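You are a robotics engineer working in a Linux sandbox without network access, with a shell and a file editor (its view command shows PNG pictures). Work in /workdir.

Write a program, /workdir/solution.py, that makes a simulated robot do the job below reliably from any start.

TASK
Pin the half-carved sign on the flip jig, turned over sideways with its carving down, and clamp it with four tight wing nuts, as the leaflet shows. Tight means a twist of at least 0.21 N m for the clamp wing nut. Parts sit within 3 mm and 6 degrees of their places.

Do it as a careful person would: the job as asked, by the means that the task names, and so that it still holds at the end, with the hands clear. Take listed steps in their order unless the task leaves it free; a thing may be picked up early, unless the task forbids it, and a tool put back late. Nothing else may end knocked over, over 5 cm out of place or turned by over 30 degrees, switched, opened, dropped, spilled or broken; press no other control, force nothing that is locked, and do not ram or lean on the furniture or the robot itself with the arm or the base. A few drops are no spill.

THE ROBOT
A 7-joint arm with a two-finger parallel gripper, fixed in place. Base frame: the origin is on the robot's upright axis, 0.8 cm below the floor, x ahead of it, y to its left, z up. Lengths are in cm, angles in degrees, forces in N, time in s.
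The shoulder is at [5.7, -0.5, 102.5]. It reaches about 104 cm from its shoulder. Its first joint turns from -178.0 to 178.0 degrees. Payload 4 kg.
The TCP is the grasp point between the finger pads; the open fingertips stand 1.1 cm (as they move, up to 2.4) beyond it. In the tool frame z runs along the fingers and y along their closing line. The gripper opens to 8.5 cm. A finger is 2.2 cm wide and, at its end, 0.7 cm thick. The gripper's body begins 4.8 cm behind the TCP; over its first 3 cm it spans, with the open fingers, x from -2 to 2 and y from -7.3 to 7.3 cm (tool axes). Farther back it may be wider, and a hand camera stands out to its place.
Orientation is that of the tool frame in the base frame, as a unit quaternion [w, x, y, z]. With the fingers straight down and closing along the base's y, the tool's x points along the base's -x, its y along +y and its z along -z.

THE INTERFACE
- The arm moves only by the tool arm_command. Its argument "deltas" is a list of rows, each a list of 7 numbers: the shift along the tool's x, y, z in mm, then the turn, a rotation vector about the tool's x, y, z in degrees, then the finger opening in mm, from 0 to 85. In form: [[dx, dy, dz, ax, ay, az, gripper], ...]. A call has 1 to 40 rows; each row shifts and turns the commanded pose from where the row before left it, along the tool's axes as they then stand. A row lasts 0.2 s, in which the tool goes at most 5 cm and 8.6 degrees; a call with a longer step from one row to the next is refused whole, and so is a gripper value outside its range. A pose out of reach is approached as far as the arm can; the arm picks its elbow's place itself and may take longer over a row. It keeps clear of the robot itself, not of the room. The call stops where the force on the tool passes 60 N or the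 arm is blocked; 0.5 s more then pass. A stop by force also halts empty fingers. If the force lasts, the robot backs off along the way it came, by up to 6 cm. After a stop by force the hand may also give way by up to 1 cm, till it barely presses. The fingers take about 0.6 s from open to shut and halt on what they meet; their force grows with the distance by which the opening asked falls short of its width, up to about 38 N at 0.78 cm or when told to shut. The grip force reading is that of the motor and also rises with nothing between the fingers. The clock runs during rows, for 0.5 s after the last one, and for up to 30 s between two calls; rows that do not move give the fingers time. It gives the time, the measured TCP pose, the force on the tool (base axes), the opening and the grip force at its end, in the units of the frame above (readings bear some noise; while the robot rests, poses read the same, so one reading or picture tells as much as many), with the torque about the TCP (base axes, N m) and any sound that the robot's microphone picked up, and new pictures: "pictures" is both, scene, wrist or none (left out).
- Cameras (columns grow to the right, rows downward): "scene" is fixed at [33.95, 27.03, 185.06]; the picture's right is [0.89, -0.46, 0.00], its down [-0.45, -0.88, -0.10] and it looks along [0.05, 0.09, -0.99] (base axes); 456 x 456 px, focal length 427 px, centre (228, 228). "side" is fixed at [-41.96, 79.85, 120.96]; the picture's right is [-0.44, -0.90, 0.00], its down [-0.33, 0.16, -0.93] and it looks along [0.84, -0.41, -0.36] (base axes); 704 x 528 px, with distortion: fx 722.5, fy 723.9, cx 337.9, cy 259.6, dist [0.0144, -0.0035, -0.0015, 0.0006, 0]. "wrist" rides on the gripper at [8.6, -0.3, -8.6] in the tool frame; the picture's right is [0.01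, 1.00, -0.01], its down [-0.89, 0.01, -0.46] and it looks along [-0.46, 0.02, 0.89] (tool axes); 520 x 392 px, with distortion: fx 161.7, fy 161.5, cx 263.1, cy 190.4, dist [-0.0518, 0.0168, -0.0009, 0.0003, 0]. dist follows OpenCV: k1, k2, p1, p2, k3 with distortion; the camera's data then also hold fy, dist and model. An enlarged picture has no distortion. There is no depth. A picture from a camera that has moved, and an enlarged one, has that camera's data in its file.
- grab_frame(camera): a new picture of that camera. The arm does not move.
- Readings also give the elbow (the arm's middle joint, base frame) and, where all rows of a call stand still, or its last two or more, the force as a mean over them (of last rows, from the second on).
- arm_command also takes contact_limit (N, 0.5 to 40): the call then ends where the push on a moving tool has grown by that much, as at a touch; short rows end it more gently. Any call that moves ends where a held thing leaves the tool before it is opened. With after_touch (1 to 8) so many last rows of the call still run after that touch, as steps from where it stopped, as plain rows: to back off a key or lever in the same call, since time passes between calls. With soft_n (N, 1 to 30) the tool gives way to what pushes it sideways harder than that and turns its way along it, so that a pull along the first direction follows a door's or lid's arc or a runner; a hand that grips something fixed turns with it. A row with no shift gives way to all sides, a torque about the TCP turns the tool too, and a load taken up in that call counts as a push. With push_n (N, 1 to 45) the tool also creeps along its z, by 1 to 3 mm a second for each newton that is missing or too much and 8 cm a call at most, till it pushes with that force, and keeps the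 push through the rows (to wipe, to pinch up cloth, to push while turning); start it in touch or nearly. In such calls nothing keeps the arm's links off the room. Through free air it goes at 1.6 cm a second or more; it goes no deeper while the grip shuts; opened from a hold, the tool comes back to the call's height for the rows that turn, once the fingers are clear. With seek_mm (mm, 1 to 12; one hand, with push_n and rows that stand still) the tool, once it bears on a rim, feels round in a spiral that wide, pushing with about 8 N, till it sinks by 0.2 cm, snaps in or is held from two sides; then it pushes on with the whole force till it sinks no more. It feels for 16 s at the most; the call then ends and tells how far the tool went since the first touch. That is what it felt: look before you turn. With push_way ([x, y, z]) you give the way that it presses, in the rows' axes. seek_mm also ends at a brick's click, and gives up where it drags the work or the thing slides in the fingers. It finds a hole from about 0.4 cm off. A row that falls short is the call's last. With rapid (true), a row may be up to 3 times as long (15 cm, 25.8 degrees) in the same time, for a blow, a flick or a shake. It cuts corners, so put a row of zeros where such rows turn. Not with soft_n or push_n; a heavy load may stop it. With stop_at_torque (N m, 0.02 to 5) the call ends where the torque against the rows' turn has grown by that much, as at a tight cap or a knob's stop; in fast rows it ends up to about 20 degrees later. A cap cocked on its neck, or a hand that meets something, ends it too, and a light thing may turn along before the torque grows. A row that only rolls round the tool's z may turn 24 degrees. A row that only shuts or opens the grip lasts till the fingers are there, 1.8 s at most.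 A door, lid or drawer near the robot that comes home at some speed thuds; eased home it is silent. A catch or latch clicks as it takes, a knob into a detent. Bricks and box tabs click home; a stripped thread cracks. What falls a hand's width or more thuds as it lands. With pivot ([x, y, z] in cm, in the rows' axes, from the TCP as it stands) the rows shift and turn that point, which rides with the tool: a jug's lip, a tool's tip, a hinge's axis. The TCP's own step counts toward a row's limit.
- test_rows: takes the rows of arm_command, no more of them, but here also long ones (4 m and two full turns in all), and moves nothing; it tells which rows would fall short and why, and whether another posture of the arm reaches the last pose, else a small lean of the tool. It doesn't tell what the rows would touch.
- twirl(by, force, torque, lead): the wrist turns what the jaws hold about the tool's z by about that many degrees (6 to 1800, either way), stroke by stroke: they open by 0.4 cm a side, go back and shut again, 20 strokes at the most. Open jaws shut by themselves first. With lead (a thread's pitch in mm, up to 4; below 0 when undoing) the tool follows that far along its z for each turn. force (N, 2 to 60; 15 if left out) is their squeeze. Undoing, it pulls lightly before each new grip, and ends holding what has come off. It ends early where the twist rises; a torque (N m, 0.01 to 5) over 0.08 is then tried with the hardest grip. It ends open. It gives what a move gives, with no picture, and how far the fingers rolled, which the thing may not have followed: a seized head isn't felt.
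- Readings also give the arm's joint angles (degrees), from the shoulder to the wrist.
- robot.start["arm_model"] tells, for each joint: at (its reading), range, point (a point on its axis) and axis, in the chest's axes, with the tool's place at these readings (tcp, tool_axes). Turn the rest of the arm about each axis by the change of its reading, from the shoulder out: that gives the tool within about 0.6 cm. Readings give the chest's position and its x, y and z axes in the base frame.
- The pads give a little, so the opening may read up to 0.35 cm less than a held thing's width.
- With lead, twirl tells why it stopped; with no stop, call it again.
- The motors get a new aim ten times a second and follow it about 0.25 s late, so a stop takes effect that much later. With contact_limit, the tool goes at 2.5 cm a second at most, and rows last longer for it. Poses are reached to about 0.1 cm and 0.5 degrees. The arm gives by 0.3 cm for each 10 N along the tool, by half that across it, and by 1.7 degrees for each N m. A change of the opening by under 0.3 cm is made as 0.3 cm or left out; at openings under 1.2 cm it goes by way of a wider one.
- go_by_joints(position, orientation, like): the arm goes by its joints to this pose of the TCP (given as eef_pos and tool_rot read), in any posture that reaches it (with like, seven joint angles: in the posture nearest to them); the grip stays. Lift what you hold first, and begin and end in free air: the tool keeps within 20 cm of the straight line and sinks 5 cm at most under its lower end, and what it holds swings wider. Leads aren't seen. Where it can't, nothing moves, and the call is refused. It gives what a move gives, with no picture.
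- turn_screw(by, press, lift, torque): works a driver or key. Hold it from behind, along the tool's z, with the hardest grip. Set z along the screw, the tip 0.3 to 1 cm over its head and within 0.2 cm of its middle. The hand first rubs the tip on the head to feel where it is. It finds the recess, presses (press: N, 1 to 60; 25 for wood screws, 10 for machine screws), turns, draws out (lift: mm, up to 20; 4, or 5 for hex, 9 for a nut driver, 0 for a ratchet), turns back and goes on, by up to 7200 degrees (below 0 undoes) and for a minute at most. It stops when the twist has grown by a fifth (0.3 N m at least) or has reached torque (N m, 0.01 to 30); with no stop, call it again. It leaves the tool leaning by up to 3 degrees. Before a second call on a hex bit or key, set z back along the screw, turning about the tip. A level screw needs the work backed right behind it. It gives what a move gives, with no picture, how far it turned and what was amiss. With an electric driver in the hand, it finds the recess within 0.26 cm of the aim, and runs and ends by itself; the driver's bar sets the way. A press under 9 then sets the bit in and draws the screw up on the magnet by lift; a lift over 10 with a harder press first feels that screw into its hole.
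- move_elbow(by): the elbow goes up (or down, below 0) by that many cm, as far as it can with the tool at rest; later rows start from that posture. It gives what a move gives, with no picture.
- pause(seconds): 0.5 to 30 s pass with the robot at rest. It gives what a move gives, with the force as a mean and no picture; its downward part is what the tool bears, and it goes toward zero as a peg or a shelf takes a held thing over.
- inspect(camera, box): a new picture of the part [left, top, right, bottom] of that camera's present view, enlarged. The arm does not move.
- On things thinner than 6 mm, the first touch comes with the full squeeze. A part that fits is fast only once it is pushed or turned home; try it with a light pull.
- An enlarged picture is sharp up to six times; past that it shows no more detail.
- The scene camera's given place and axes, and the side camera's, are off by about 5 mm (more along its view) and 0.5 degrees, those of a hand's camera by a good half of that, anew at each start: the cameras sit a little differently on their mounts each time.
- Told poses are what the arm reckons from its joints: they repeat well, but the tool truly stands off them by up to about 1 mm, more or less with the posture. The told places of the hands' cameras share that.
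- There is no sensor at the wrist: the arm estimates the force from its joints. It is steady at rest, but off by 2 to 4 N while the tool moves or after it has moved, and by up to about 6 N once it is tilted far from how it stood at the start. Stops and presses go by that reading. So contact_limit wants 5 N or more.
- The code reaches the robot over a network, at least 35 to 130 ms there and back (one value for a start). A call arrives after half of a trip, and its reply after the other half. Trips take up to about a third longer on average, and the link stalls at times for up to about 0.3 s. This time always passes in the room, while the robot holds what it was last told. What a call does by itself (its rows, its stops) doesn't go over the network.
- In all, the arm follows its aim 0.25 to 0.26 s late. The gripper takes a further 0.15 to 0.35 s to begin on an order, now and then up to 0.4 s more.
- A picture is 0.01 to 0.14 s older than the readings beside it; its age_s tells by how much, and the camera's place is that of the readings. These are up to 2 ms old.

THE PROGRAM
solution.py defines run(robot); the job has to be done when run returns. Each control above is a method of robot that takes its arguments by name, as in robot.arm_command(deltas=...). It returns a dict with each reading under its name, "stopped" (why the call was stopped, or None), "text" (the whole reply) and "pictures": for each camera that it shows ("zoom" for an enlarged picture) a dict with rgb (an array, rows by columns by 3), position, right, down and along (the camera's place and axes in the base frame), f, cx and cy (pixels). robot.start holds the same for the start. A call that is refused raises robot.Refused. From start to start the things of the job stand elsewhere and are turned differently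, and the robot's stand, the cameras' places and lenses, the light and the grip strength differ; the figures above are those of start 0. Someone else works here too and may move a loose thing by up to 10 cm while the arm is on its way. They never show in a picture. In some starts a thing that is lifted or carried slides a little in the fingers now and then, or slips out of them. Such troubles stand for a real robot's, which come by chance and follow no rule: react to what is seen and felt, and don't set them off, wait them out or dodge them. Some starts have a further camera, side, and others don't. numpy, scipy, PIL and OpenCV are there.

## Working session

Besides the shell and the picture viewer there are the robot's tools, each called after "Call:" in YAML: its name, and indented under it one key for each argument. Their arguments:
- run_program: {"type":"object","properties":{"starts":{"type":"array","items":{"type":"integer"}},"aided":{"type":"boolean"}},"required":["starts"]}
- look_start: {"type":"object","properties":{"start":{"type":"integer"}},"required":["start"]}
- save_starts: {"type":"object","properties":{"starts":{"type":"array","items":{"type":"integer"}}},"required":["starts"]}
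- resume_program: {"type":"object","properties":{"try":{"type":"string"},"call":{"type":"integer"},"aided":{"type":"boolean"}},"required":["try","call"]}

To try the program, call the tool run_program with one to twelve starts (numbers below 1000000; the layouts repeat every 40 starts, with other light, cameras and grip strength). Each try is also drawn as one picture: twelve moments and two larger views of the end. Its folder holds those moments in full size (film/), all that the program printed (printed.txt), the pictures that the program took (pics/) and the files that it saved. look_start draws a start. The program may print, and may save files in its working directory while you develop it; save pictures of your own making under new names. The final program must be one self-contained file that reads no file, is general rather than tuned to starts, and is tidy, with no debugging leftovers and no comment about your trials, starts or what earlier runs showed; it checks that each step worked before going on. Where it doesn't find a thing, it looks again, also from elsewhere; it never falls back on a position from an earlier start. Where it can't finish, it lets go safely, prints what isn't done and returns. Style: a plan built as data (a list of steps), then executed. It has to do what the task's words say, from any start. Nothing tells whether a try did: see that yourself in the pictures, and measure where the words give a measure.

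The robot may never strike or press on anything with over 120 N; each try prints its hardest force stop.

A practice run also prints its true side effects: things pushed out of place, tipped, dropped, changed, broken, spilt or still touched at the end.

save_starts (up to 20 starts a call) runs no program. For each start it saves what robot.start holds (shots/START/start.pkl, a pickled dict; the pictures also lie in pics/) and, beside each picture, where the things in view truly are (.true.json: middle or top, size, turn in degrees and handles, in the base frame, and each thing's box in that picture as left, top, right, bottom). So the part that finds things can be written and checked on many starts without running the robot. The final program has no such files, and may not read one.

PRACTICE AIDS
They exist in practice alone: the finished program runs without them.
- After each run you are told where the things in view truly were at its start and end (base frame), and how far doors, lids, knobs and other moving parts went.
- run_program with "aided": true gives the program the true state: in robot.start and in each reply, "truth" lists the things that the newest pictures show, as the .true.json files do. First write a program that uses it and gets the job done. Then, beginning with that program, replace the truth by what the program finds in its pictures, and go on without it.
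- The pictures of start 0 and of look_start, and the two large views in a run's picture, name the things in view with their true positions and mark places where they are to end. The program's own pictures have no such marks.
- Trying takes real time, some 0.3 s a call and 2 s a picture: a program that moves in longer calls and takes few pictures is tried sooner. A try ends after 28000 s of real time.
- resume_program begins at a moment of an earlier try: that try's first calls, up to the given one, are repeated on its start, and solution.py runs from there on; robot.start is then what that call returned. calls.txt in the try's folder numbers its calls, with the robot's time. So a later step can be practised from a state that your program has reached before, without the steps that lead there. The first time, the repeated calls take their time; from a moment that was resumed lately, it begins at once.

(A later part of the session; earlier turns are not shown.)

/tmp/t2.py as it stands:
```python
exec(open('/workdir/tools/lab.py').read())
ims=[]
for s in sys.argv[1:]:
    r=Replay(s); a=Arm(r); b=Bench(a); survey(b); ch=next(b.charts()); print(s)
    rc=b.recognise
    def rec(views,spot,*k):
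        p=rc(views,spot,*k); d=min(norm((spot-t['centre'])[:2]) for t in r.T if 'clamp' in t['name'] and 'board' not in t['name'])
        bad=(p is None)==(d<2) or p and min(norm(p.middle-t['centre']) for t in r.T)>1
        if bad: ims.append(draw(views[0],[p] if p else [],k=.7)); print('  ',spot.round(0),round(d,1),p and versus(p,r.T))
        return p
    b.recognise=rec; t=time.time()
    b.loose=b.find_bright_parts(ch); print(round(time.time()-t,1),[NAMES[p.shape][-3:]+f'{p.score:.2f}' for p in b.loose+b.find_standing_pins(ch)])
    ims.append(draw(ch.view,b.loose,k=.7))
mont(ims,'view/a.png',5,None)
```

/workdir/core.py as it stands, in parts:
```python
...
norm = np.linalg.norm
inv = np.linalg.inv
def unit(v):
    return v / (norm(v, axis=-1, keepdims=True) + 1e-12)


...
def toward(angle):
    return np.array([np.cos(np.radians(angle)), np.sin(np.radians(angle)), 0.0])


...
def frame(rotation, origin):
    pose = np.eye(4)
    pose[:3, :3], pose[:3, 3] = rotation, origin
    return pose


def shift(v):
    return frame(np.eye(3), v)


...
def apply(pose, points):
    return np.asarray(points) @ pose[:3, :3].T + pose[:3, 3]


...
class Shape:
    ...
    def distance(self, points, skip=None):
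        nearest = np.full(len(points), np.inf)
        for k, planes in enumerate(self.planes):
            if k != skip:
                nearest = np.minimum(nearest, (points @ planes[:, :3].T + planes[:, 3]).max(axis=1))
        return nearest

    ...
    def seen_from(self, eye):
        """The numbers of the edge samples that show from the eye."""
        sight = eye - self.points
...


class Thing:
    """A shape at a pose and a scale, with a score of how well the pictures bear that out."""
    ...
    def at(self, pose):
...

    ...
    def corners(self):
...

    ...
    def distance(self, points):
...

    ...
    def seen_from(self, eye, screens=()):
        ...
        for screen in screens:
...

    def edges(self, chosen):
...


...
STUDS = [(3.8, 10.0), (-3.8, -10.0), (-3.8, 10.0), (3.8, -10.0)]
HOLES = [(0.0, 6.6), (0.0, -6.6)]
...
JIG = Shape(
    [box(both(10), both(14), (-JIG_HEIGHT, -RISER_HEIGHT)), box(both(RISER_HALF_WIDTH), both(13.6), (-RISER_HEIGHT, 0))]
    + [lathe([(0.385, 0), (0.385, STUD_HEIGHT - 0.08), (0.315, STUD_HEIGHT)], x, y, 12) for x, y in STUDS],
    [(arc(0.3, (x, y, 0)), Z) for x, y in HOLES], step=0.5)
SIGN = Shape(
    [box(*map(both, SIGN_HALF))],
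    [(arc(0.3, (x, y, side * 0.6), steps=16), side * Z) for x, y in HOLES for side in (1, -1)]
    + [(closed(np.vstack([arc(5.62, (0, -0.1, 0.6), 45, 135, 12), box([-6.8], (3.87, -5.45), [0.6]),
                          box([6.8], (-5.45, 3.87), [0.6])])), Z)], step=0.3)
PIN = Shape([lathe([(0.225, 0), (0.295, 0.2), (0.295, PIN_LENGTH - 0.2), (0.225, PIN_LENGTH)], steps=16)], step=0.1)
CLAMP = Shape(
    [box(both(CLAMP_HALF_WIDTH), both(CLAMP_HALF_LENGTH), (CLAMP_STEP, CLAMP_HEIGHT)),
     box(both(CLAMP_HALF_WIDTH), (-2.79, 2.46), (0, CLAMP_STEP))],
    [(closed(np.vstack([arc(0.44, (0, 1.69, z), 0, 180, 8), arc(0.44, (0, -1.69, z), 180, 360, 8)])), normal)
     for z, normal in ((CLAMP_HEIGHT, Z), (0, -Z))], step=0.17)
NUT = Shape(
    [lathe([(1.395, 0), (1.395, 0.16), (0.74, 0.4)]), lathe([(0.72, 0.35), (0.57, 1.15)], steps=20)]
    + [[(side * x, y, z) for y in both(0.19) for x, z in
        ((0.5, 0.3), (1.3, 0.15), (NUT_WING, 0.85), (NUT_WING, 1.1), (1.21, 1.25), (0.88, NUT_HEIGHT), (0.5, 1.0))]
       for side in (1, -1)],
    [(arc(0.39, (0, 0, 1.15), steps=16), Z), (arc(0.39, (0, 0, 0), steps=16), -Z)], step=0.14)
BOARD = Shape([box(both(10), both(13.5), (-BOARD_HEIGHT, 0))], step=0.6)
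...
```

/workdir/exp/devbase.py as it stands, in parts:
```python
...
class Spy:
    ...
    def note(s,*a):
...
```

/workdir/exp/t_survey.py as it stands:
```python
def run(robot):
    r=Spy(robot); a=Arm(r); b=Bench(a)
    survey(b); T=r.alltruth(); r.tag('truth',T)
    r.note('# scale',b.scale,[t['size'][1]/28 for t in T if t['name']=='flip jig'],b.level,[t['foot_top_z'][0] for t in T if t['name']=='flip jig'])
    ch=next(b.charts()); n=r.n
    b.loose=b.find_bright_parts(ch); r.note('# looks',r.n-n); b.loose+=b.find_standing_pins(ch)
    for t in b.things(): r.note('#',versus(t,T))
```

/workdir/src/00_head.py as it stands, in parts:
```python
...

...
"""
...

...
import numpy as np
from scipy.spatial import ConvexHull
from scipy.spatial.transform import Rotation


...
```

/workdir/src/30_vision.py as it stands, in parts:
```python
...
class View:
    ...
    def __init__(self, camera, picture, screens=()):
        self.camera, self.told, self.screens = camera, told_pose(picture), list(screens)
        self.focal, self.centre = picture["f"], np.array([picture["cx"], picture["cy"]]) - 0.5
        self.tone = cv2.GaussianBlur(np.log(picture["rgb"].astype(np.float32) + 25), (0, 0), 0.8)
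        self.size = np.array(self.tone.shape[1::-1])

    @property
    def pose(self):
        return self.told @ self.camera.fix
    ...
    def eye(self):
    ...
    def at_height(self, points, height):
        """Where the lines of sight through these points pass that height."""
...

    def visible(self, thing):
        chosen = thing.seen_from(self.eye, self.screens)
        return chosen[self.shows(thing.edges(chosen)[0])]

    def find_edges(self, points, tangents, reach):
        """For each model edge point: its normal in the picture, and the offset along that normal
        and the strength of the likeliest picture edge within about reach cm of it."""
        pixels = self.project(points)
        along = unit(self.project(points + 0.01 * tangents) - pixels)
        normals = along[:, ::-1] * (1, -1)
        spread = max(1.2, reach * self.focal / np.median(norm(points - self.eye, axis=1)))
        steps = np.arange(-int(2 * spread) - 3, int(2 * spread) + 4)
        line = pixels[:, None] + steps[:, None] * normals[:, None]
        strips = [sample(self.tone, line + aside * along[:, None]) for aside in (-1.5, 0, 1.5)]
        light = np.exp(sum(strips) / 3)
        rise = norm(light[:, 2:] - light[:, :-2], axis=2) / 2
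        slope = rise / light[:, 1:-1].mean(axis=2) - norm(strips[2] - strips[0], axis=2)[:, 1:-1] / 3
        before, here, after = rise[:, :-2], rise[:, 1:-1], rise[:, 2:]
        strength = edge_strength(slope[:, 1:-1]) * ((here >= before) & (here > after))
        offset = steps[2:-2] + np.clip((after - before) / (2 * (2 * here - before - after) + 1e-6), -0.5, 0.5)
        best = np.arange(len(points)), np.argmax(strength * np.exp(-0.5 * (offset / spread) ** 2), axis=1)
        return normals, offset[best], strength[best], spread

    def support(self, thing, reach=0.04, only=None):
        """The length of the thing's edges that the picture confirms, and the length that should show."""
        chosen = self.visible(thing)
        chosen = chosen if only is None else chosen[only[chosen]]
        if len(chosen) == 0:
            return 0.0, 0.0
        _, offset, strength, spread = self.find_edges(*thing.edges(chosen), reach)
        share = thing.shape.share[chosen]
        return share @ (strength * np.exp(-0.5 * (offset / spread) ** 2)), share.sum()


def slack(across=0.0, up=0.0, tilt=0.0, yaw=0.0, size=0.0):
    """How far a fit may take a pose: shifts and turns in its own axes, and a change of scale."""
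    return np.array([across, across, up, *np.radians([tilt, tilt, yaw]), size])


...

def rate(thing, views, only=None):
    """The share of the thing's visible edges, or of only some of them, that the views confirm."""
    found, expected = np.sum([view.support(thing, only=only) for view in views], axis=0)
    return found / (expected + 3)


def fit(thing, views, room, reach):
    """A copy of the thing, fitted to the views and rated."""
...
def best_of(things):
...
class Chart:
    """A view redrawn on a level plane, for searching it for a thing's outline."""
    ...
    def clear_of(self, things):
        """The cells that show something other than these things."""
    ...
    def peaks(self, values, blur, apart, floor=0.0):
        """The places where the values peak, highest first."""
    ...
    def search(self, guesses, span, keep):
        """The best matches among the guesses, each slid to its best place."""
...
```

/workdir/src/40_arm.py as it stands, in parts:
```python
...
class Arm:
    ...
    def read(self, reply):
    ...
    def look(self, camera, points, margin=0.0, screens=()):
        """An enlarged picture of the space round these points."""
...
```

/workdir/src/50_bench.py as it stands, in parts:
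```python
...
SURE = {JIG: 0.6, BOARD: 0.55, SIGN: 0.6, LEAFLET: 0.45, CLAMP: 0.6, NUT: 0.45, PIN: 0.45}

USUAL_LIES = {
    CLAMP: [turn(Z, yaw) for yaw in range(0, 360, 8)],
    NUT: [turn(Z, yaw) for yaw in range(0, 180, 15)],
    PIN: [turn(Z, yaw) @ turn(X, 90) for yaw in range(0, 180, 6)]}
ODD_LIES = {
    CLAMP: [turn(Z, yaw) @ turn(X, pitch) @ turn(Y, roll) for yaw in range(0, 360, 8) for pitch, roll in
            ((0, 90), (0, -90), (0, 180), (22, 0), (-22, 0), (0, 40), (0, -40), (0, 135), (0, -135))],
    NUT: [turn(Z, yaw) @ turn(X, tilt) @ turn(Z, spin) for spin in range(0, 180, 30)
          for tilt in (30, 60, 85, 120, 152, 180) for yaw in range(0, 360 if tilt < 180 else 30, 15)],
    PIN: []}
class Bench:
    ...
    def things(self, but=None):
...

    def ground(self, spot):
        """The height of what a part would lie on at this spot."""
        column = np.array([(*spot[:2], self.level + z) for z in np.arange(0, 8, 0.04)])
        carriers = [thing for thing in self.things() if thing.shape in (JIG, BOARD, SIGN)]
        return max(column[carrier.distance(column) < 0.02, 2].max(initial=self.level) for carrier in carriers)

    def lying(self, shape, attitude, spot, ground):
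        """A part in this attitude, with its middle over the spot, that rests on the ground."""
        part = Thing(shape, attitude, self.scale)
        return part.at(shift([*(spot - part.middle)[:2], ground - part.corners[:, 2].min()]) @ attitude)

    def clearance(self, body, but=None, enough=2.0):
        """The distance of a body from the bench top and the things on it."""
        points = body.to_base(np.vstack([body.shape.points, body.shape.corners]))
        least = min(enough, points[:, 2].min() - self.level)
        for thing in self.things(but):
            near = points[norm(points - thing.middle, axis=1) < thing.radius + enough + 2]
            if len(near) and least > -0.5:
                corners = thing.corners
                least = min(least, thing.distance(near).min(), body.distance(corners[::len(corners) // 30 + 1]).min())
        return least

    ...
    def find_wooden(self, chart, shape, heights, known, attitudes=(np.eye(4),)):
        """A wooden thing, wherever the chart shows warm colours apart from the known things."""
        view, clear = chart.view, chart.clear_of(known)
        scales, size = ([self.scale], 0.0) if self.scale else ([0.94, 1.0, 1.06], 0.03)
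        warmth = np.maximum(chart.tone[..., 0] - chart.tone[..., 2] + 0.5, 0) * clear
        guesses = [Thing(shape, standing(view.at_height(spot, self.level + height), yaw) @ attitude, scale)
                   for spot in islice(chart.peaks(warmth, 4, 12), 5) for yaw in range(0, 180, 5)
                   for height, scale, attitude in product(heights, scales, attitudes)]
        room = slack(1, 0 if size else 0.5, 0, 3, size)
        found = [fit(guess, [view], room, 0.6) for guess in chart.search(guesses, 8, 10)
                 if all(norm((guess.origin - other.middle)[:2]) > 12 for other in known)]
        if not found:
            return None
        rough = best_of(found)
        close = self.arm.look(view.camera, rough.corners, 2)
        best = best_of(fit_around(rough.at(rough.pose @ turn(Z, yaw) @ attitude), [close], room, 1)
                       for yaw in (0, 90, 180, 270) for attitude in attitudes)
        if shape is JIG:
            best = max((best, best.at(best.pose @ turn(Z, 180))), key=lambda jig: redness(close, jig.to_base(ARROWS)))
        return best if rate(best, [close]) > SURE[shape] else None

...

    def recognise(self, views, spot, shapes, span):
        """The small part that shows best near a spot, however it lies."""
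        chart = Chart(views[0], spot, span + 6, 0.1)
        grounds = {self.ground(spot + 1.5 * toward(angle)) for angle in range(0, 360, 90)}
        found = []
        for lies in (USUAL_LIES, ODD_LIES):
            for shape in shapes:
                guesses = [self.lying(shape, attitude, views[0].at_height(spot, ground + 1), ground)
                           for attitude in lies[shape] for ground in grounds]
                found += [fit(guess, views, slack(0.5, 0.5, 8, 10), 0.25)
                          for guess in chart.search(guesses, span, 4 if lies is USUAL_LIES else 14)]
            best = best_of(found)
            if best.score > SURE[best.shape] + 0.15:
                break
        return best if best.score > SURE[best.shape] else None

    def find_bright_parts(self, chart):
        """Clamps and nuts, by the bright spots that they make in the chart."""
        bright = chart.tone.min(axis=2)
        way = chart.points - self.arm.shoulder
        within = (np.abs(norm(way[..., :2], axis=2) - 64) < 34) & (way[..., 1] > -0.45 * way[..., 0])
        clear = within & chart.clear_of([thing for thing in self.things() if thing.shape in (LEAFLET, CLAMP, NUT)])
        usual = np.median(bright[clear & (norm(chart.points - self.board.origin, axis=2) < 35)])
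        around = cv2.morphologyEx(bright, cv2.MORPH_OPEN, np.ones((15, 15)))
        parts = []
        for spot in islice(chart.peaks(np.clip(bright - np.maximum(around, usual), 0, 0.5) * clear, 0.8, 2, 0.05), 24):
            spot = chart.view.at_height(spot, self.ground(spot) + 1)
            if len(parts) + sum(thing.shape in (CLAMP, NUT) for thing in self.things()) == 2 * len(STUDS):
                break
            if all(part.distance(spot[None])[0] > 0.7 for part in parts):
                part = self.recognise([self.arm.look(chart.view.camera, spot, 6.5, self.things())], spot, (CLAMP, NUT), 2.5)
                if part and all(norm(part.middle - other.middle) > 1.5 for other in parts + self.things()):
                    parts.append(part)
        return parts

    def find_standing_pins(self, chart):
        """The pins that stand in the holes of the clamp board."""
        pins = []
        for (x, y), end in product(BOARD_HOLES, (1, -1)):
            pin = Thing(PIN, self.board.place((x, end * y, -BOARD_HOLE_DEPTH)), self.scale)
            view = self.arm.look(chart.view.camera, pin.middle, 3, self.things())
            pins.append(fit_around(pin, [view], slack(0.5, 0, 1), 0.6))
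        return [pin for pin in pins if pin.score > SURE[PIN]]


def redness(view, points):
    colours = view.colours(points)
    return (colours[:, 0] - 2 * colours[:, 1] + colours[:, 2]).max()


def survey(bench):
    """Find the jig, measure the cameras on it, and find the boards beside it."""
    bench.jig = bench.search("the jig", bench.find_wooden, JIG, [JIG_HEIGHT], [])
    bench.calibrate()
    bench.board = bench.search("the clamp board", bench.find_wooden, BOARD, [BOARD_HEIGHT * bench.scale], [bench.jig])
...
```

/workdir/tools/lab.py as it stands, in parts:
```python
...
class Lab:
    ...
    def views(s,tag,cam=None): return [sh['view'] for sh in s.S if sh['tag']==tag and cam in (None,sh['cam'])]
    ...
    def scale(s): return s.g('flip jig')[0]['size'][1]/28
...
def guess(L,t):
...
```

View /workdir/view/a.png

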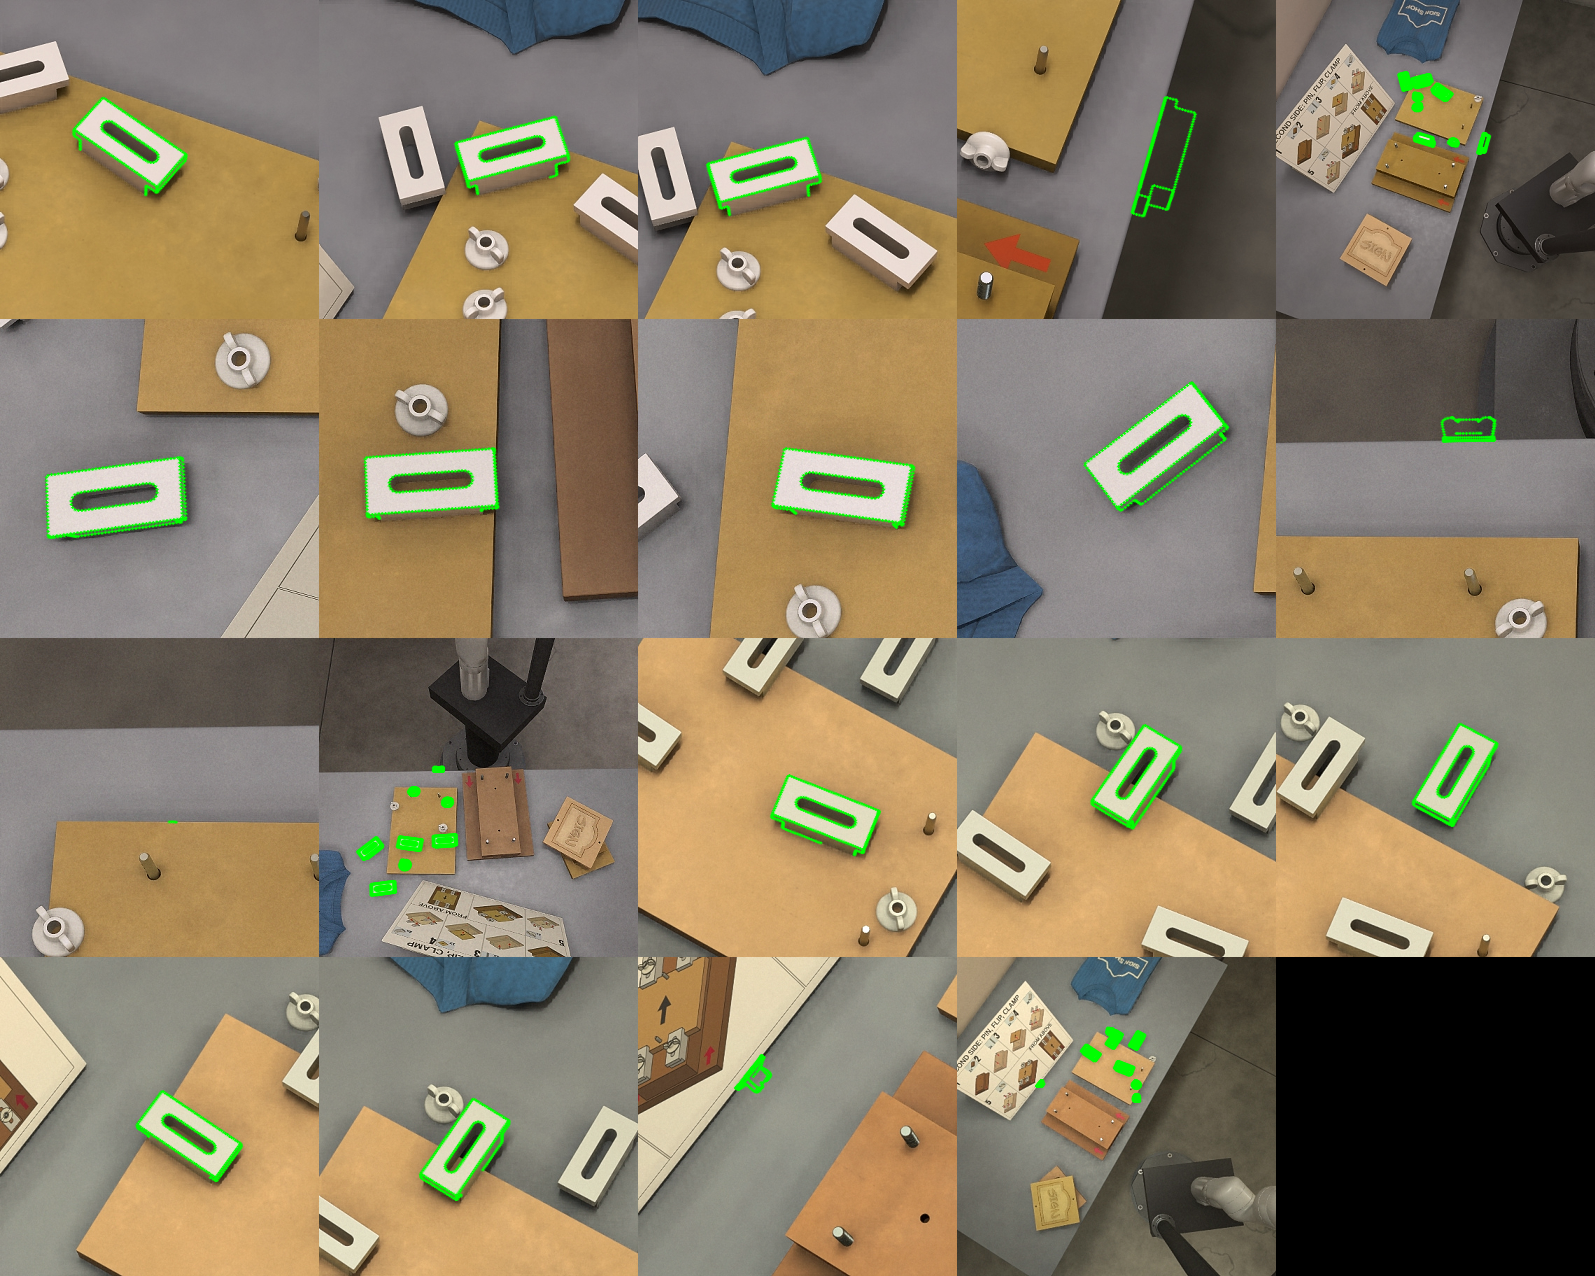

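```bash
cd /workdir && cat > tools/ed.py <<'EOF'
def sub(p,*pairs):
    p='/workdir/'+p; s=open(p).read()
    for a,b in zip(pairs[::2],pairs[1::2]):
        assert s.count(a)==1,(s.count(a),a); s=s.replace(a,b)
    open(p,'w').write(s)
def between(p,a,b,new):
    p='/workdir/'+p; s=open(p).read(); assert s.count(a)==1,(s.count(a),a); i=s.index(a); j=s.index(b,i+len(a)) if b else len(s)
    open(p,'w').write(s[:i]+new+s[j:])
EOF
python3 - <<'EOF'
import sys; sys.path.insert(0,'/workdir/tools')
from ed import *
V='src/30_vision.py'
sub(V,'''        self.size = np.array(self.tone.shape[1::-1])
''','''        self.size = np.array(self.tone.shape[1::-1])
        light = np.exp(self.tone[::3])
        self.grain = np.median(norm(light[:, 2:] - light[:, :-2], axis=2)) / 2
''',
'''        slope = rise / light''','''        slope = (rise - self.grain) / light''',
'''        chosen = self.visible(thing)
        chosen = chosen if only is None else chosen[only[chosen]]
        if len(chosen) == 0:
            return 0.0, 0.0
        _, offset, strength, spread = self.find_edges(*thing.edges(chosen), reach)
        share = thing.shape.share[chosen]
        return share @ (strength * np.exp(-0.5 * (offset / spread) ** 2)), share.sum()
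''','''        share = thing.shape.share * (1 if only is None else only)
        chosen, least = self.visible(thing), share[self.visible(thing, screened=False)].sum() / 2
        if len(chosen) == 0:
            return 0.0, least
        _, offset, strength, spread = self.find_edges(*thing.edges(chosen), reach)
        return share[chosen] @ (strength * np.exp(-0.5 * (offset / spread) ** 2)), max(share[chosen].sum(), least)
''',
'''    def visible(self, thing):
        chosen = thing.seen_from(self.eye, self.screens)
''','''    def visible(self, thing, screened=True):
        chosen = thing.seen_from(self.eye, self.screens if screened else ())
''')
between(V,'def slack(','def rate(','''def slack(across=0.0, up=0.0, tilt=0.0, yaw=0.0, size=0.0, axes=np.eye(4)):
    """How far a fit may take a pose: shifts along and turns about these axes, and a change of scale."""
    room = np.diag([*np.broadcast_to(across, 2), up, *np.radians([*np.broadcast_to(tilt, 2), yaw]), size])
    return block_diag(axes[:3, :3], axes[:3, :3], 1) @ room


def nudge(step):
    return frame(cv2.Rodrigues(step[3:6])[0], step[:3])


def adjust(sightings, loose, reach):
    """Fit model edges to pictures. Sightings are (thing, view) pairs; loose gives the slack of
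    each thing or camera that may change; reach is how far off the edges may be at first."""
    column = {item: 7 * k for k, item in enumerate(loose)}
    room = block_diag(*loose.values())
    total = np.zeros(len(room))
    for count, width in enumerate([*np.geomspace(reach, 0.03, 7), 0.02, 0.02]):
        if count % 3 == 0:
            visible = [view.visible(thing) for thing, view in sightings]
        matrix, vector = np.eye(len(room)), -total
        for (thing, view), chosen in zip(sightings, visible):
            if len(chosen) < 4:
                continue
            points, tangents = thing.edges(chosen)
            normals, offset, strength, spread = view.find_edges(points, tangents, width)
            seen = apply(inv(view.pose), points)
            pull = np.column_stack([normals, -np.sum(normals * seen[:, :2], axis=1) / seen[:, 2]])
            pull *= view.focal / seen[:, 2:]
            rows = np.zeros((len(points), len(room)))
            if thing in column:
                push, lever = pull @ view.pose[:3, :3].T, points - thing.origin
                rows[:, column[thing]:][:, :7] = np.column_stack([push, np.cross(lever, push), np.sum(lever * push, 1)])
            if view.camera in column:
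                rows[:, column[view.camera]:][:, :6] = -np.column_stack([pull, np.cross(seen, pull)])
            rows = rows @ room
            weight = strength / (1 + (1.5 * offset / spread) ** 2) ** 2 * min(1.0, 150 / len(points))
            matrix = matrix + rows.T @ (rows * weight[:, None])
            vector = vector + rows.T @ (weight * offset)
        change = np.linalg.solve(matrix, vector)
        total = total + change
        for item, k in column.items():
            step = (room @ change)[k:k + 7]
            if isinstance(item, Camera):
                item.fix = item.fix @ nudge(step)
            else:
                item.pose = shift(item.origin) @ nudge(step) @ shift(-item.origin) @ item.pose
                item.scale *= 1 + step[6]


''')
sub('src/00_head.py','from scipy.spatial import','from scipy.linalg import block_diag\nfrom scipy.spatial import')
B='src/50_bench.py'
between(B,'    def recognise(','    def find_standing_pins','''    def recognise(self, views, spot, shapes, span):
        """The small part that shows at a spot, however it lies."""
        first = views[0]
        chart = Chart(first, spot, span + 6, 0.1)
        grounds = {self.ground(spot + 1.5 * toward(angle)) for angle in range(0, 360, 90)}
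        sight = np.array([first.at_height(spot, height) for height in np.arange(min(grounds), max(grounds) + 3, 0.3)])
        room = slack(0.5, 0.5 if len(views) > 1 else 0.03, 8, 10)
        found = []
        for lies, keep in ((USUAL_LIES, 4), (ODD_LIES, 14)):
            for shape in shapes:
                guesses = [self.lying(shape, attitude, first.at_height(spot, ground + 1), ground)
                           for attitude in lies[shape] for ground in grounds]
                found += [fit(guess, views, room, 0.25) for guess in chart.search(guesses, span, keep)
                          if guess.distance(sight).min() < 0.6]
            found = [part for part in found if part.score > SURE[part.shape]]
            if any(part.score > SURE[part.shape] + 0.15 for part in found):
                break
        return best_of(found) if found else None

    def find_bright_parts(self, chart):
        """The clamps and nuts that aren't known yet, by the spots that are brighter than the bench top."""
        known = [thing for thing in self.things() if thing.shape in (CLAMP, NUT)]
        bright, way = chart.tone.min(axis=2), chart.points - self.arm.shoulder
        within = (np.abs(norm(way[..., :2], axis=2) - 64) < 34) & (way[..., 1] > -0.45 * way[..., 0])
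        bare = within & chart.clear_of(self.things())
        bare &= np.abs(bright - np.median(bright[bare & (norm(chart.points - self.board.origin, axis=2) < 25)])) < 0.3
        total, weight = (cv2.GaussianBlur(layer.astype(np.float32), (0, 0), 15) for layer in (bright * bare, bare))
        excess = np.clip(bright - (total + 1e-4) / (weight + 1e-5), 0, 0.5)
        parts = []
        for spot in islice(chart.peaks(excess * (within & chart.clear_of([self.leaflet, *known])), 0.8, 2, 0.03), 40):
            spot = chart.view.at_height(spot, self.ground(spot) + 1)
            missing = [shape for shape in (CLAMP, NUT) if sum(p.shape is shape for p in known + parts) < len(STUDS)]
            if missing and all(part.distance(spot[None])[0] > 0.7 for part in parts):
                part = self.recognise([self.arm.look(chart.view.camera, spot, 6.5, self.things())], spot, missing, 3)
                if part and all(norm((part.middle - other.middle)[:2]) > 1.5 for other in known + parts):
                    parts.append(part)
        return parts

''')
sub(B,"room = slack(1, 0 if size else 0.5, 0, 3, size)","room = slack(1, 0.3 if shape is SIGN else 0, 0, 3, size)")
EOF
sed -i 's/(p is None)==(d<2)/(p is None and d<1.5)/' /tmp/t2.py; python3 /tmp/t2.py 009_start44 009_start13 009_start50 009_start7
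```

```text
009_start44
   [73. 14. 76.] 3.7 clamp sc=0.89 tilt=2.7/0 ERR [ 1.02 -0.66 -1.9 ] 178
   [74. 20. 78.] 2.6 clamp sc=0.89 tilt=2.7/0 ERR [ 1.02 -0.66 -1.9 ] 178
   [72. 19. 78.] 1.4 None
4.6 ['amp0.77', 'amp0.89', 'amp0.86', 'amp0.96', 'nut0.76', 'nut0.68', 'nut0.72', 'nut0.72', 'pin0.77', 'pin0.82']
009_start13
   [51. 34. 74.] 3.5 nut sc=0.54 tilt=78.7/0 ERR [ 1.7   5.   -0.75] -145
2.9 ['amp0.86', 'amp0.86', 'amp0.89', 'amp0.83', 'nut0.60', 'nut0.65', 'nut0.67', 'nut0.54', 'pin0.74', 'pin0.55', 'pin0.72']
009_start50
   [73. 25. 75.] 2.6 clamp sc=0.89 tilt=2.1/0 ERR [ 0.84  0.12 -1.67] 180
   [68. 39. 75.] 3.6 clamp sc=0.92 tilt=3.8/0 ERR [ 0.75  0.21 -1.68] -179
   [66. 36. 76.] 1.2 None
   [65. 38. 76.] 1.4 None
6.4 ['amp0.89', 'amp0.89', 'amp0.92', 'amp0.89', 'nut0.68', 'nut0.64', 'nut0.63', 'nut0.68', 'pin0.72', 'pin0.74']
009_start7
7.6 ['amp0.87', 'amp0.88', 'amp0.87', 'amp0.85', 'nut0.67', 'nut0.74', 'nut0.62', 'nut0.70', 'pin0.67', 'pin0.68']
```

```bash
cd /workdir && python3 - <<'EOF'
import sys; sys.path.insert(0,'/workdir/tools')
from ed import *
B='src/50_bench.py'
between(B,'    def lying(','    def clearance(','''    def settled(self, part, view):
        """The part, shifted along the line of sight to each height at which it could be lying."""
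        grounds = {self.ground(part.middle + 3 * toward(angle)) for angle in range(0, 360, 90)} | {self.level}
        for ground in grounds:
            middle = view.at_height(part.middle, ground + part.middle[2] - part.corners[:, 2].min())
            moved = part.at(shift(middle - part.middle) @ part.pose)
            borne = max(self.ground(middle + 0.5 * toward(angle)) for angle in range(0, 360, 90)) >= ground
            if borne and all(carrier.distance(moved.corners).min() > -0.6 for carrier in self.carriers()):
                yield moved

''')
sub(B,'''        carriers = [thing for thing in self.things() if thing.shape in (JIG, BOARD, SIGN)]
        return max(column[carrier.distance(column) < 0.02, 2].max(initial=self.level) for carrier in carriers)
''','''        return max(column[carrier.distance(column) < 0.02, 2].max(initial=self.level) for carrier in self.carriers())
''','''    def ground(self, spot):''','''    def carriers(self):
        return [thing for thing in self.things() if thing.shape in (JIG, BOARD, SIGN)]

    def ground(self, spot):''')
between(B,'        grounds = {self.ground(spot + 1.5','            found = [part for','''        sight = spot + np.outer(np.linspace(-4, 4, 25), unit(first.eye - spot))
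        room = slack(0.5, 0.5 if len(views) > 1 else 0.03, 8, 10)
        found = []
        for lies, keep in ((USUAL_LIES, 4), (ODD_LIES, 14)):
            for shape in shapes:
                guesses = [Thing(shape, shift(spot) @ attitude @ shift(-shape.middle), self.scale)
                           for attitude in lies[shape]]
                found += [fit(part, views, room, 0.25) for guess in chart.search(guesses, span, keep)
                          if guess.distance(sight).min() < 0.6 for part in self.settled(guess, first)]
''')
between(B,'            missing = [shape for shape','    def find_standing_pins','''            certain = [part.shape for part in known] + [part.shape for part in parts if plain(part)]
            missing = [shape for shape in (CLAMP, NUT) if certain.count(shape) < COUNT[shape]]
            if missing and all(part.distance(spot[None])[0] > 0.7 for part in parts):
                part = self.recognise([self.arm.look(chart.view.camera, spot, 6.5, self.things())], spot, missing, 3)
                if part and all(norm((part.middle - other.middle)[:2]) > 1.5 for other in known + parts):
                    parts.append(part)
        return parts

''')
sub(B,"if any(part.score > SURE[part.shape] + 0.15 for part in found):","if any(map(plain, found)):",
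"USUAL_LIES = {","COUNT = {PIN: len(HOLES), CLAMP: len(STUDS), NUT: len(STUDS)}\n\nUSUAL_LIES = {",
"def redness(","""def plain(thing):
    \"\"\"Whether a thing shows so well that no other reading of the pictures need be tried.\"\"\"
    return thing.score > SURE[thing.shape] + 0.15


def redness(""",
"""        return [pin for pin in pins if pin.score > SURE[PIN]]
""","""        return [pin for pin in pins if pin.score > SURE[PIN]]

    def find_loose(self, chart, wanted):
        \"\"\"Take stock of the loose parts anew; give those of the wanted shape.\"\"\"
        if chart.view.camera is self.arm.scene:
            self.loose = []
        found = self.find_bright_parts(chart) + (self.find_standing_pins(chart) if wanted is PIN else [])
        for part in sorted(found, key=lambda part: -part.score):
            if sum(thing.shape is part.shape for thing in self.things()) < COUNT[part.shape]:
                self.loose.append(part)
        return [part for part in self.loose if part.shape is wanted]
""")
sub('exp/t_survey.py',"b.loose=b.find_bright_parts(ch); r.note('# looks',r.n-n); b.loose+=b.find_standing_pins(ch)","b.find_loose(ch,PIN); r.note('# looks',r.n-n)")
EOF
sed -i 's/b.loose=b.find_bright_parts(ch)/b.find_loose(ch,PIN)/; s/b.loose+b.find_standing_pins(ch)/b.loose/' /tmp/t2.py;  python3 /tmp/t2.py 009_start44 009_start13 009_start50 009_start7
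```

```text
009_start44
   [73. 14. 76.] 3.7 clamp sc=0.89 tilt=2.7/0 ERR [ 1.02 -0.66 -1.9 ] -2
   [74. 20. 78.] 2.6 clamp sc=0.89 tilt=2.7/0 ERR [ 1.02 -0.66 -1.9 ] -2
   [61. 13. 78.] 2.4 clamp sc=0.94 tilt=2.8/0 ERR [ 0.88 -0.72 -1.9 ] -179
   [63. 14. 78.] 0.6 None
   [72. 19. 78.] 1.4 None
5.8 ['amp0.96', 'amp0.94', 'amp0.89', 'pin0.82', 'amp0.77', 'pin0.77', 'nut0.76', 'nut0.72', 'nut0.72', 'nut0.67']
009_start13
   [59. 25. 76.] 2.1 clamp sc=0.94 tilt=8.8/0 ERR [-0.07 -0.68 -1.71] 1
   [60. 23. 76.] 1.0 None
   [62. 23. 76.] 1.0 None
8.0 ['amp0.94', 'amp0.89', 'amp0.86', 'amp0.83', 'nut0.79', 'pin0.74', 'pin0.72', 'nut0.66', 'nut0.65', 'nut0.59']
009_start50
   [58. 26. 76.] 2.7 clamp sc=0.91 tilt=5.5/0 ERR [ 0.73  0.04 -1.68] -178
   [56. 22. 76.] 2.2 clamp sc=0.91 tilt=5.5/0 ERR [ 0.73  0.04 -1.68] 1
   [73. 25. 75.] 2.6 clamp sc=0.89 tilt=2.1/0 ERR [ 0.84  0.12 -1.67] 180
   [68. 39. 75.] 3.6 clamp sc=0.92 tilt=3.8/0 ERR [ 0.75  0.21 -1.68] -179
   [57. 25. 76.] 0.8 None
   [66. 36. 76.] 1.2 None
   [65. 38. 76.] 1.4 None
8.4 ['amp0.92', 'amp0.91', 'amp0.89', 'amp0.89', 'pin0.74', 'pin0.72', 'nut0.68', 'nut0.68', 'nut0.64', 'nut0.63']
009_start7
   [69.  2. 76.] 1.7 clamp sc=0.96 tilt=3.2/0 ERR [ 0.61 -0.06 -1.57] 179
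   [73.  0. 76.] 2.5 clamp sc=0.96 tilt=3.2/0 ERR [ 0.61 -0.06 -1.57] -1
   [79.  5. 76.] 2.3 clamp sc=0.96 tilt=2.5/0 ERR [ 0.66  0.04 -1.57] 180
   [75.  5. 76.] 1.7 clamp sc=0.96 tilt=2.5/0 ERR [ 0.66  0.04 -1.57] 180
   [68.  8. 76.] 1.9 clamp sc=0.95 tilt=3.1/0 ERR [ 0.58  0.14 -1.57] 180
   [72.  2. 76.] 0.9 None
   [77.  6. 76.] 0.8 None
   [69. 10. 76.] 0.4 None
   [71. -0. 76.] 1.4 nut sc=0.57 tilt=82.9/60 ERR [2.38 8.91 1.69] -94
   [77.  4. 76.] 1.2 nut sc=0.57 tilt=82.5/0 ERR [-3.8  11.88  2.4 ] 103
11.8 ['amp0.96', 'amp0.96', 'amp0.95', 'amp0.88', 'nut0.75', 'nut0.69', 'pin0.68', 'pin0.67', 'nut0.67', 'nut0.62']
```

```bash
cd /workdir && python3 - <<'EOF'
import sys; sys.path.insert(0,'/workdir/tools')
from ed import *
B='src/50_bench.py'
between(B,'            moved = part.at(shift(middle','    def clearance(','''            if any(self.ground(middle + 0.4 * toward(angle)) == ground for angle in range(0, 360, 90)):
                yield part.at(shift(middle - part.middle) @ part.pose)

''')
EOF
python3 /tmp/t2.py 009_start44 009_start13 009_start50 009_start7
```

```text
009_start44
4.2 ['amp0.96', 'amp0.87', 'amp0.86', 'pin0.82', 'amp0.77', 'pin0.77', 'nut0.76', 'nut0.72', 'nut0.72', 'nut0.67']
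009_start13
4.8 ['amp0.89', 'amp0.86', 'amp0.86', 'amp0.83', 'nut0.79', 'pin0.74', 'pin0.72', 'nut0.66', 'nut0.65', 'nut0.59']
009_start50
   [73. 25. 75.] 2.6 clamp sc=0.89 tilt=2.1/0 ERR [ 0.84  0.12 -1.67] 180
3.2 ['amp0.89', 'amp0.89', 'amp0.89', 'amp0.87', 'pin0.74', 'pin0.72', 'nut0.68', 'nut0.68', 'nut0.64', 'nut0.63']
009_start7
6.2 ['amp0.88', 'amp0.87', 'amp0.87', 'amp0.85', 'nut0.75', 'nut0.69', 'pin0.68', 'pin0.67', 'nut0.67', 'nut0.62']
```

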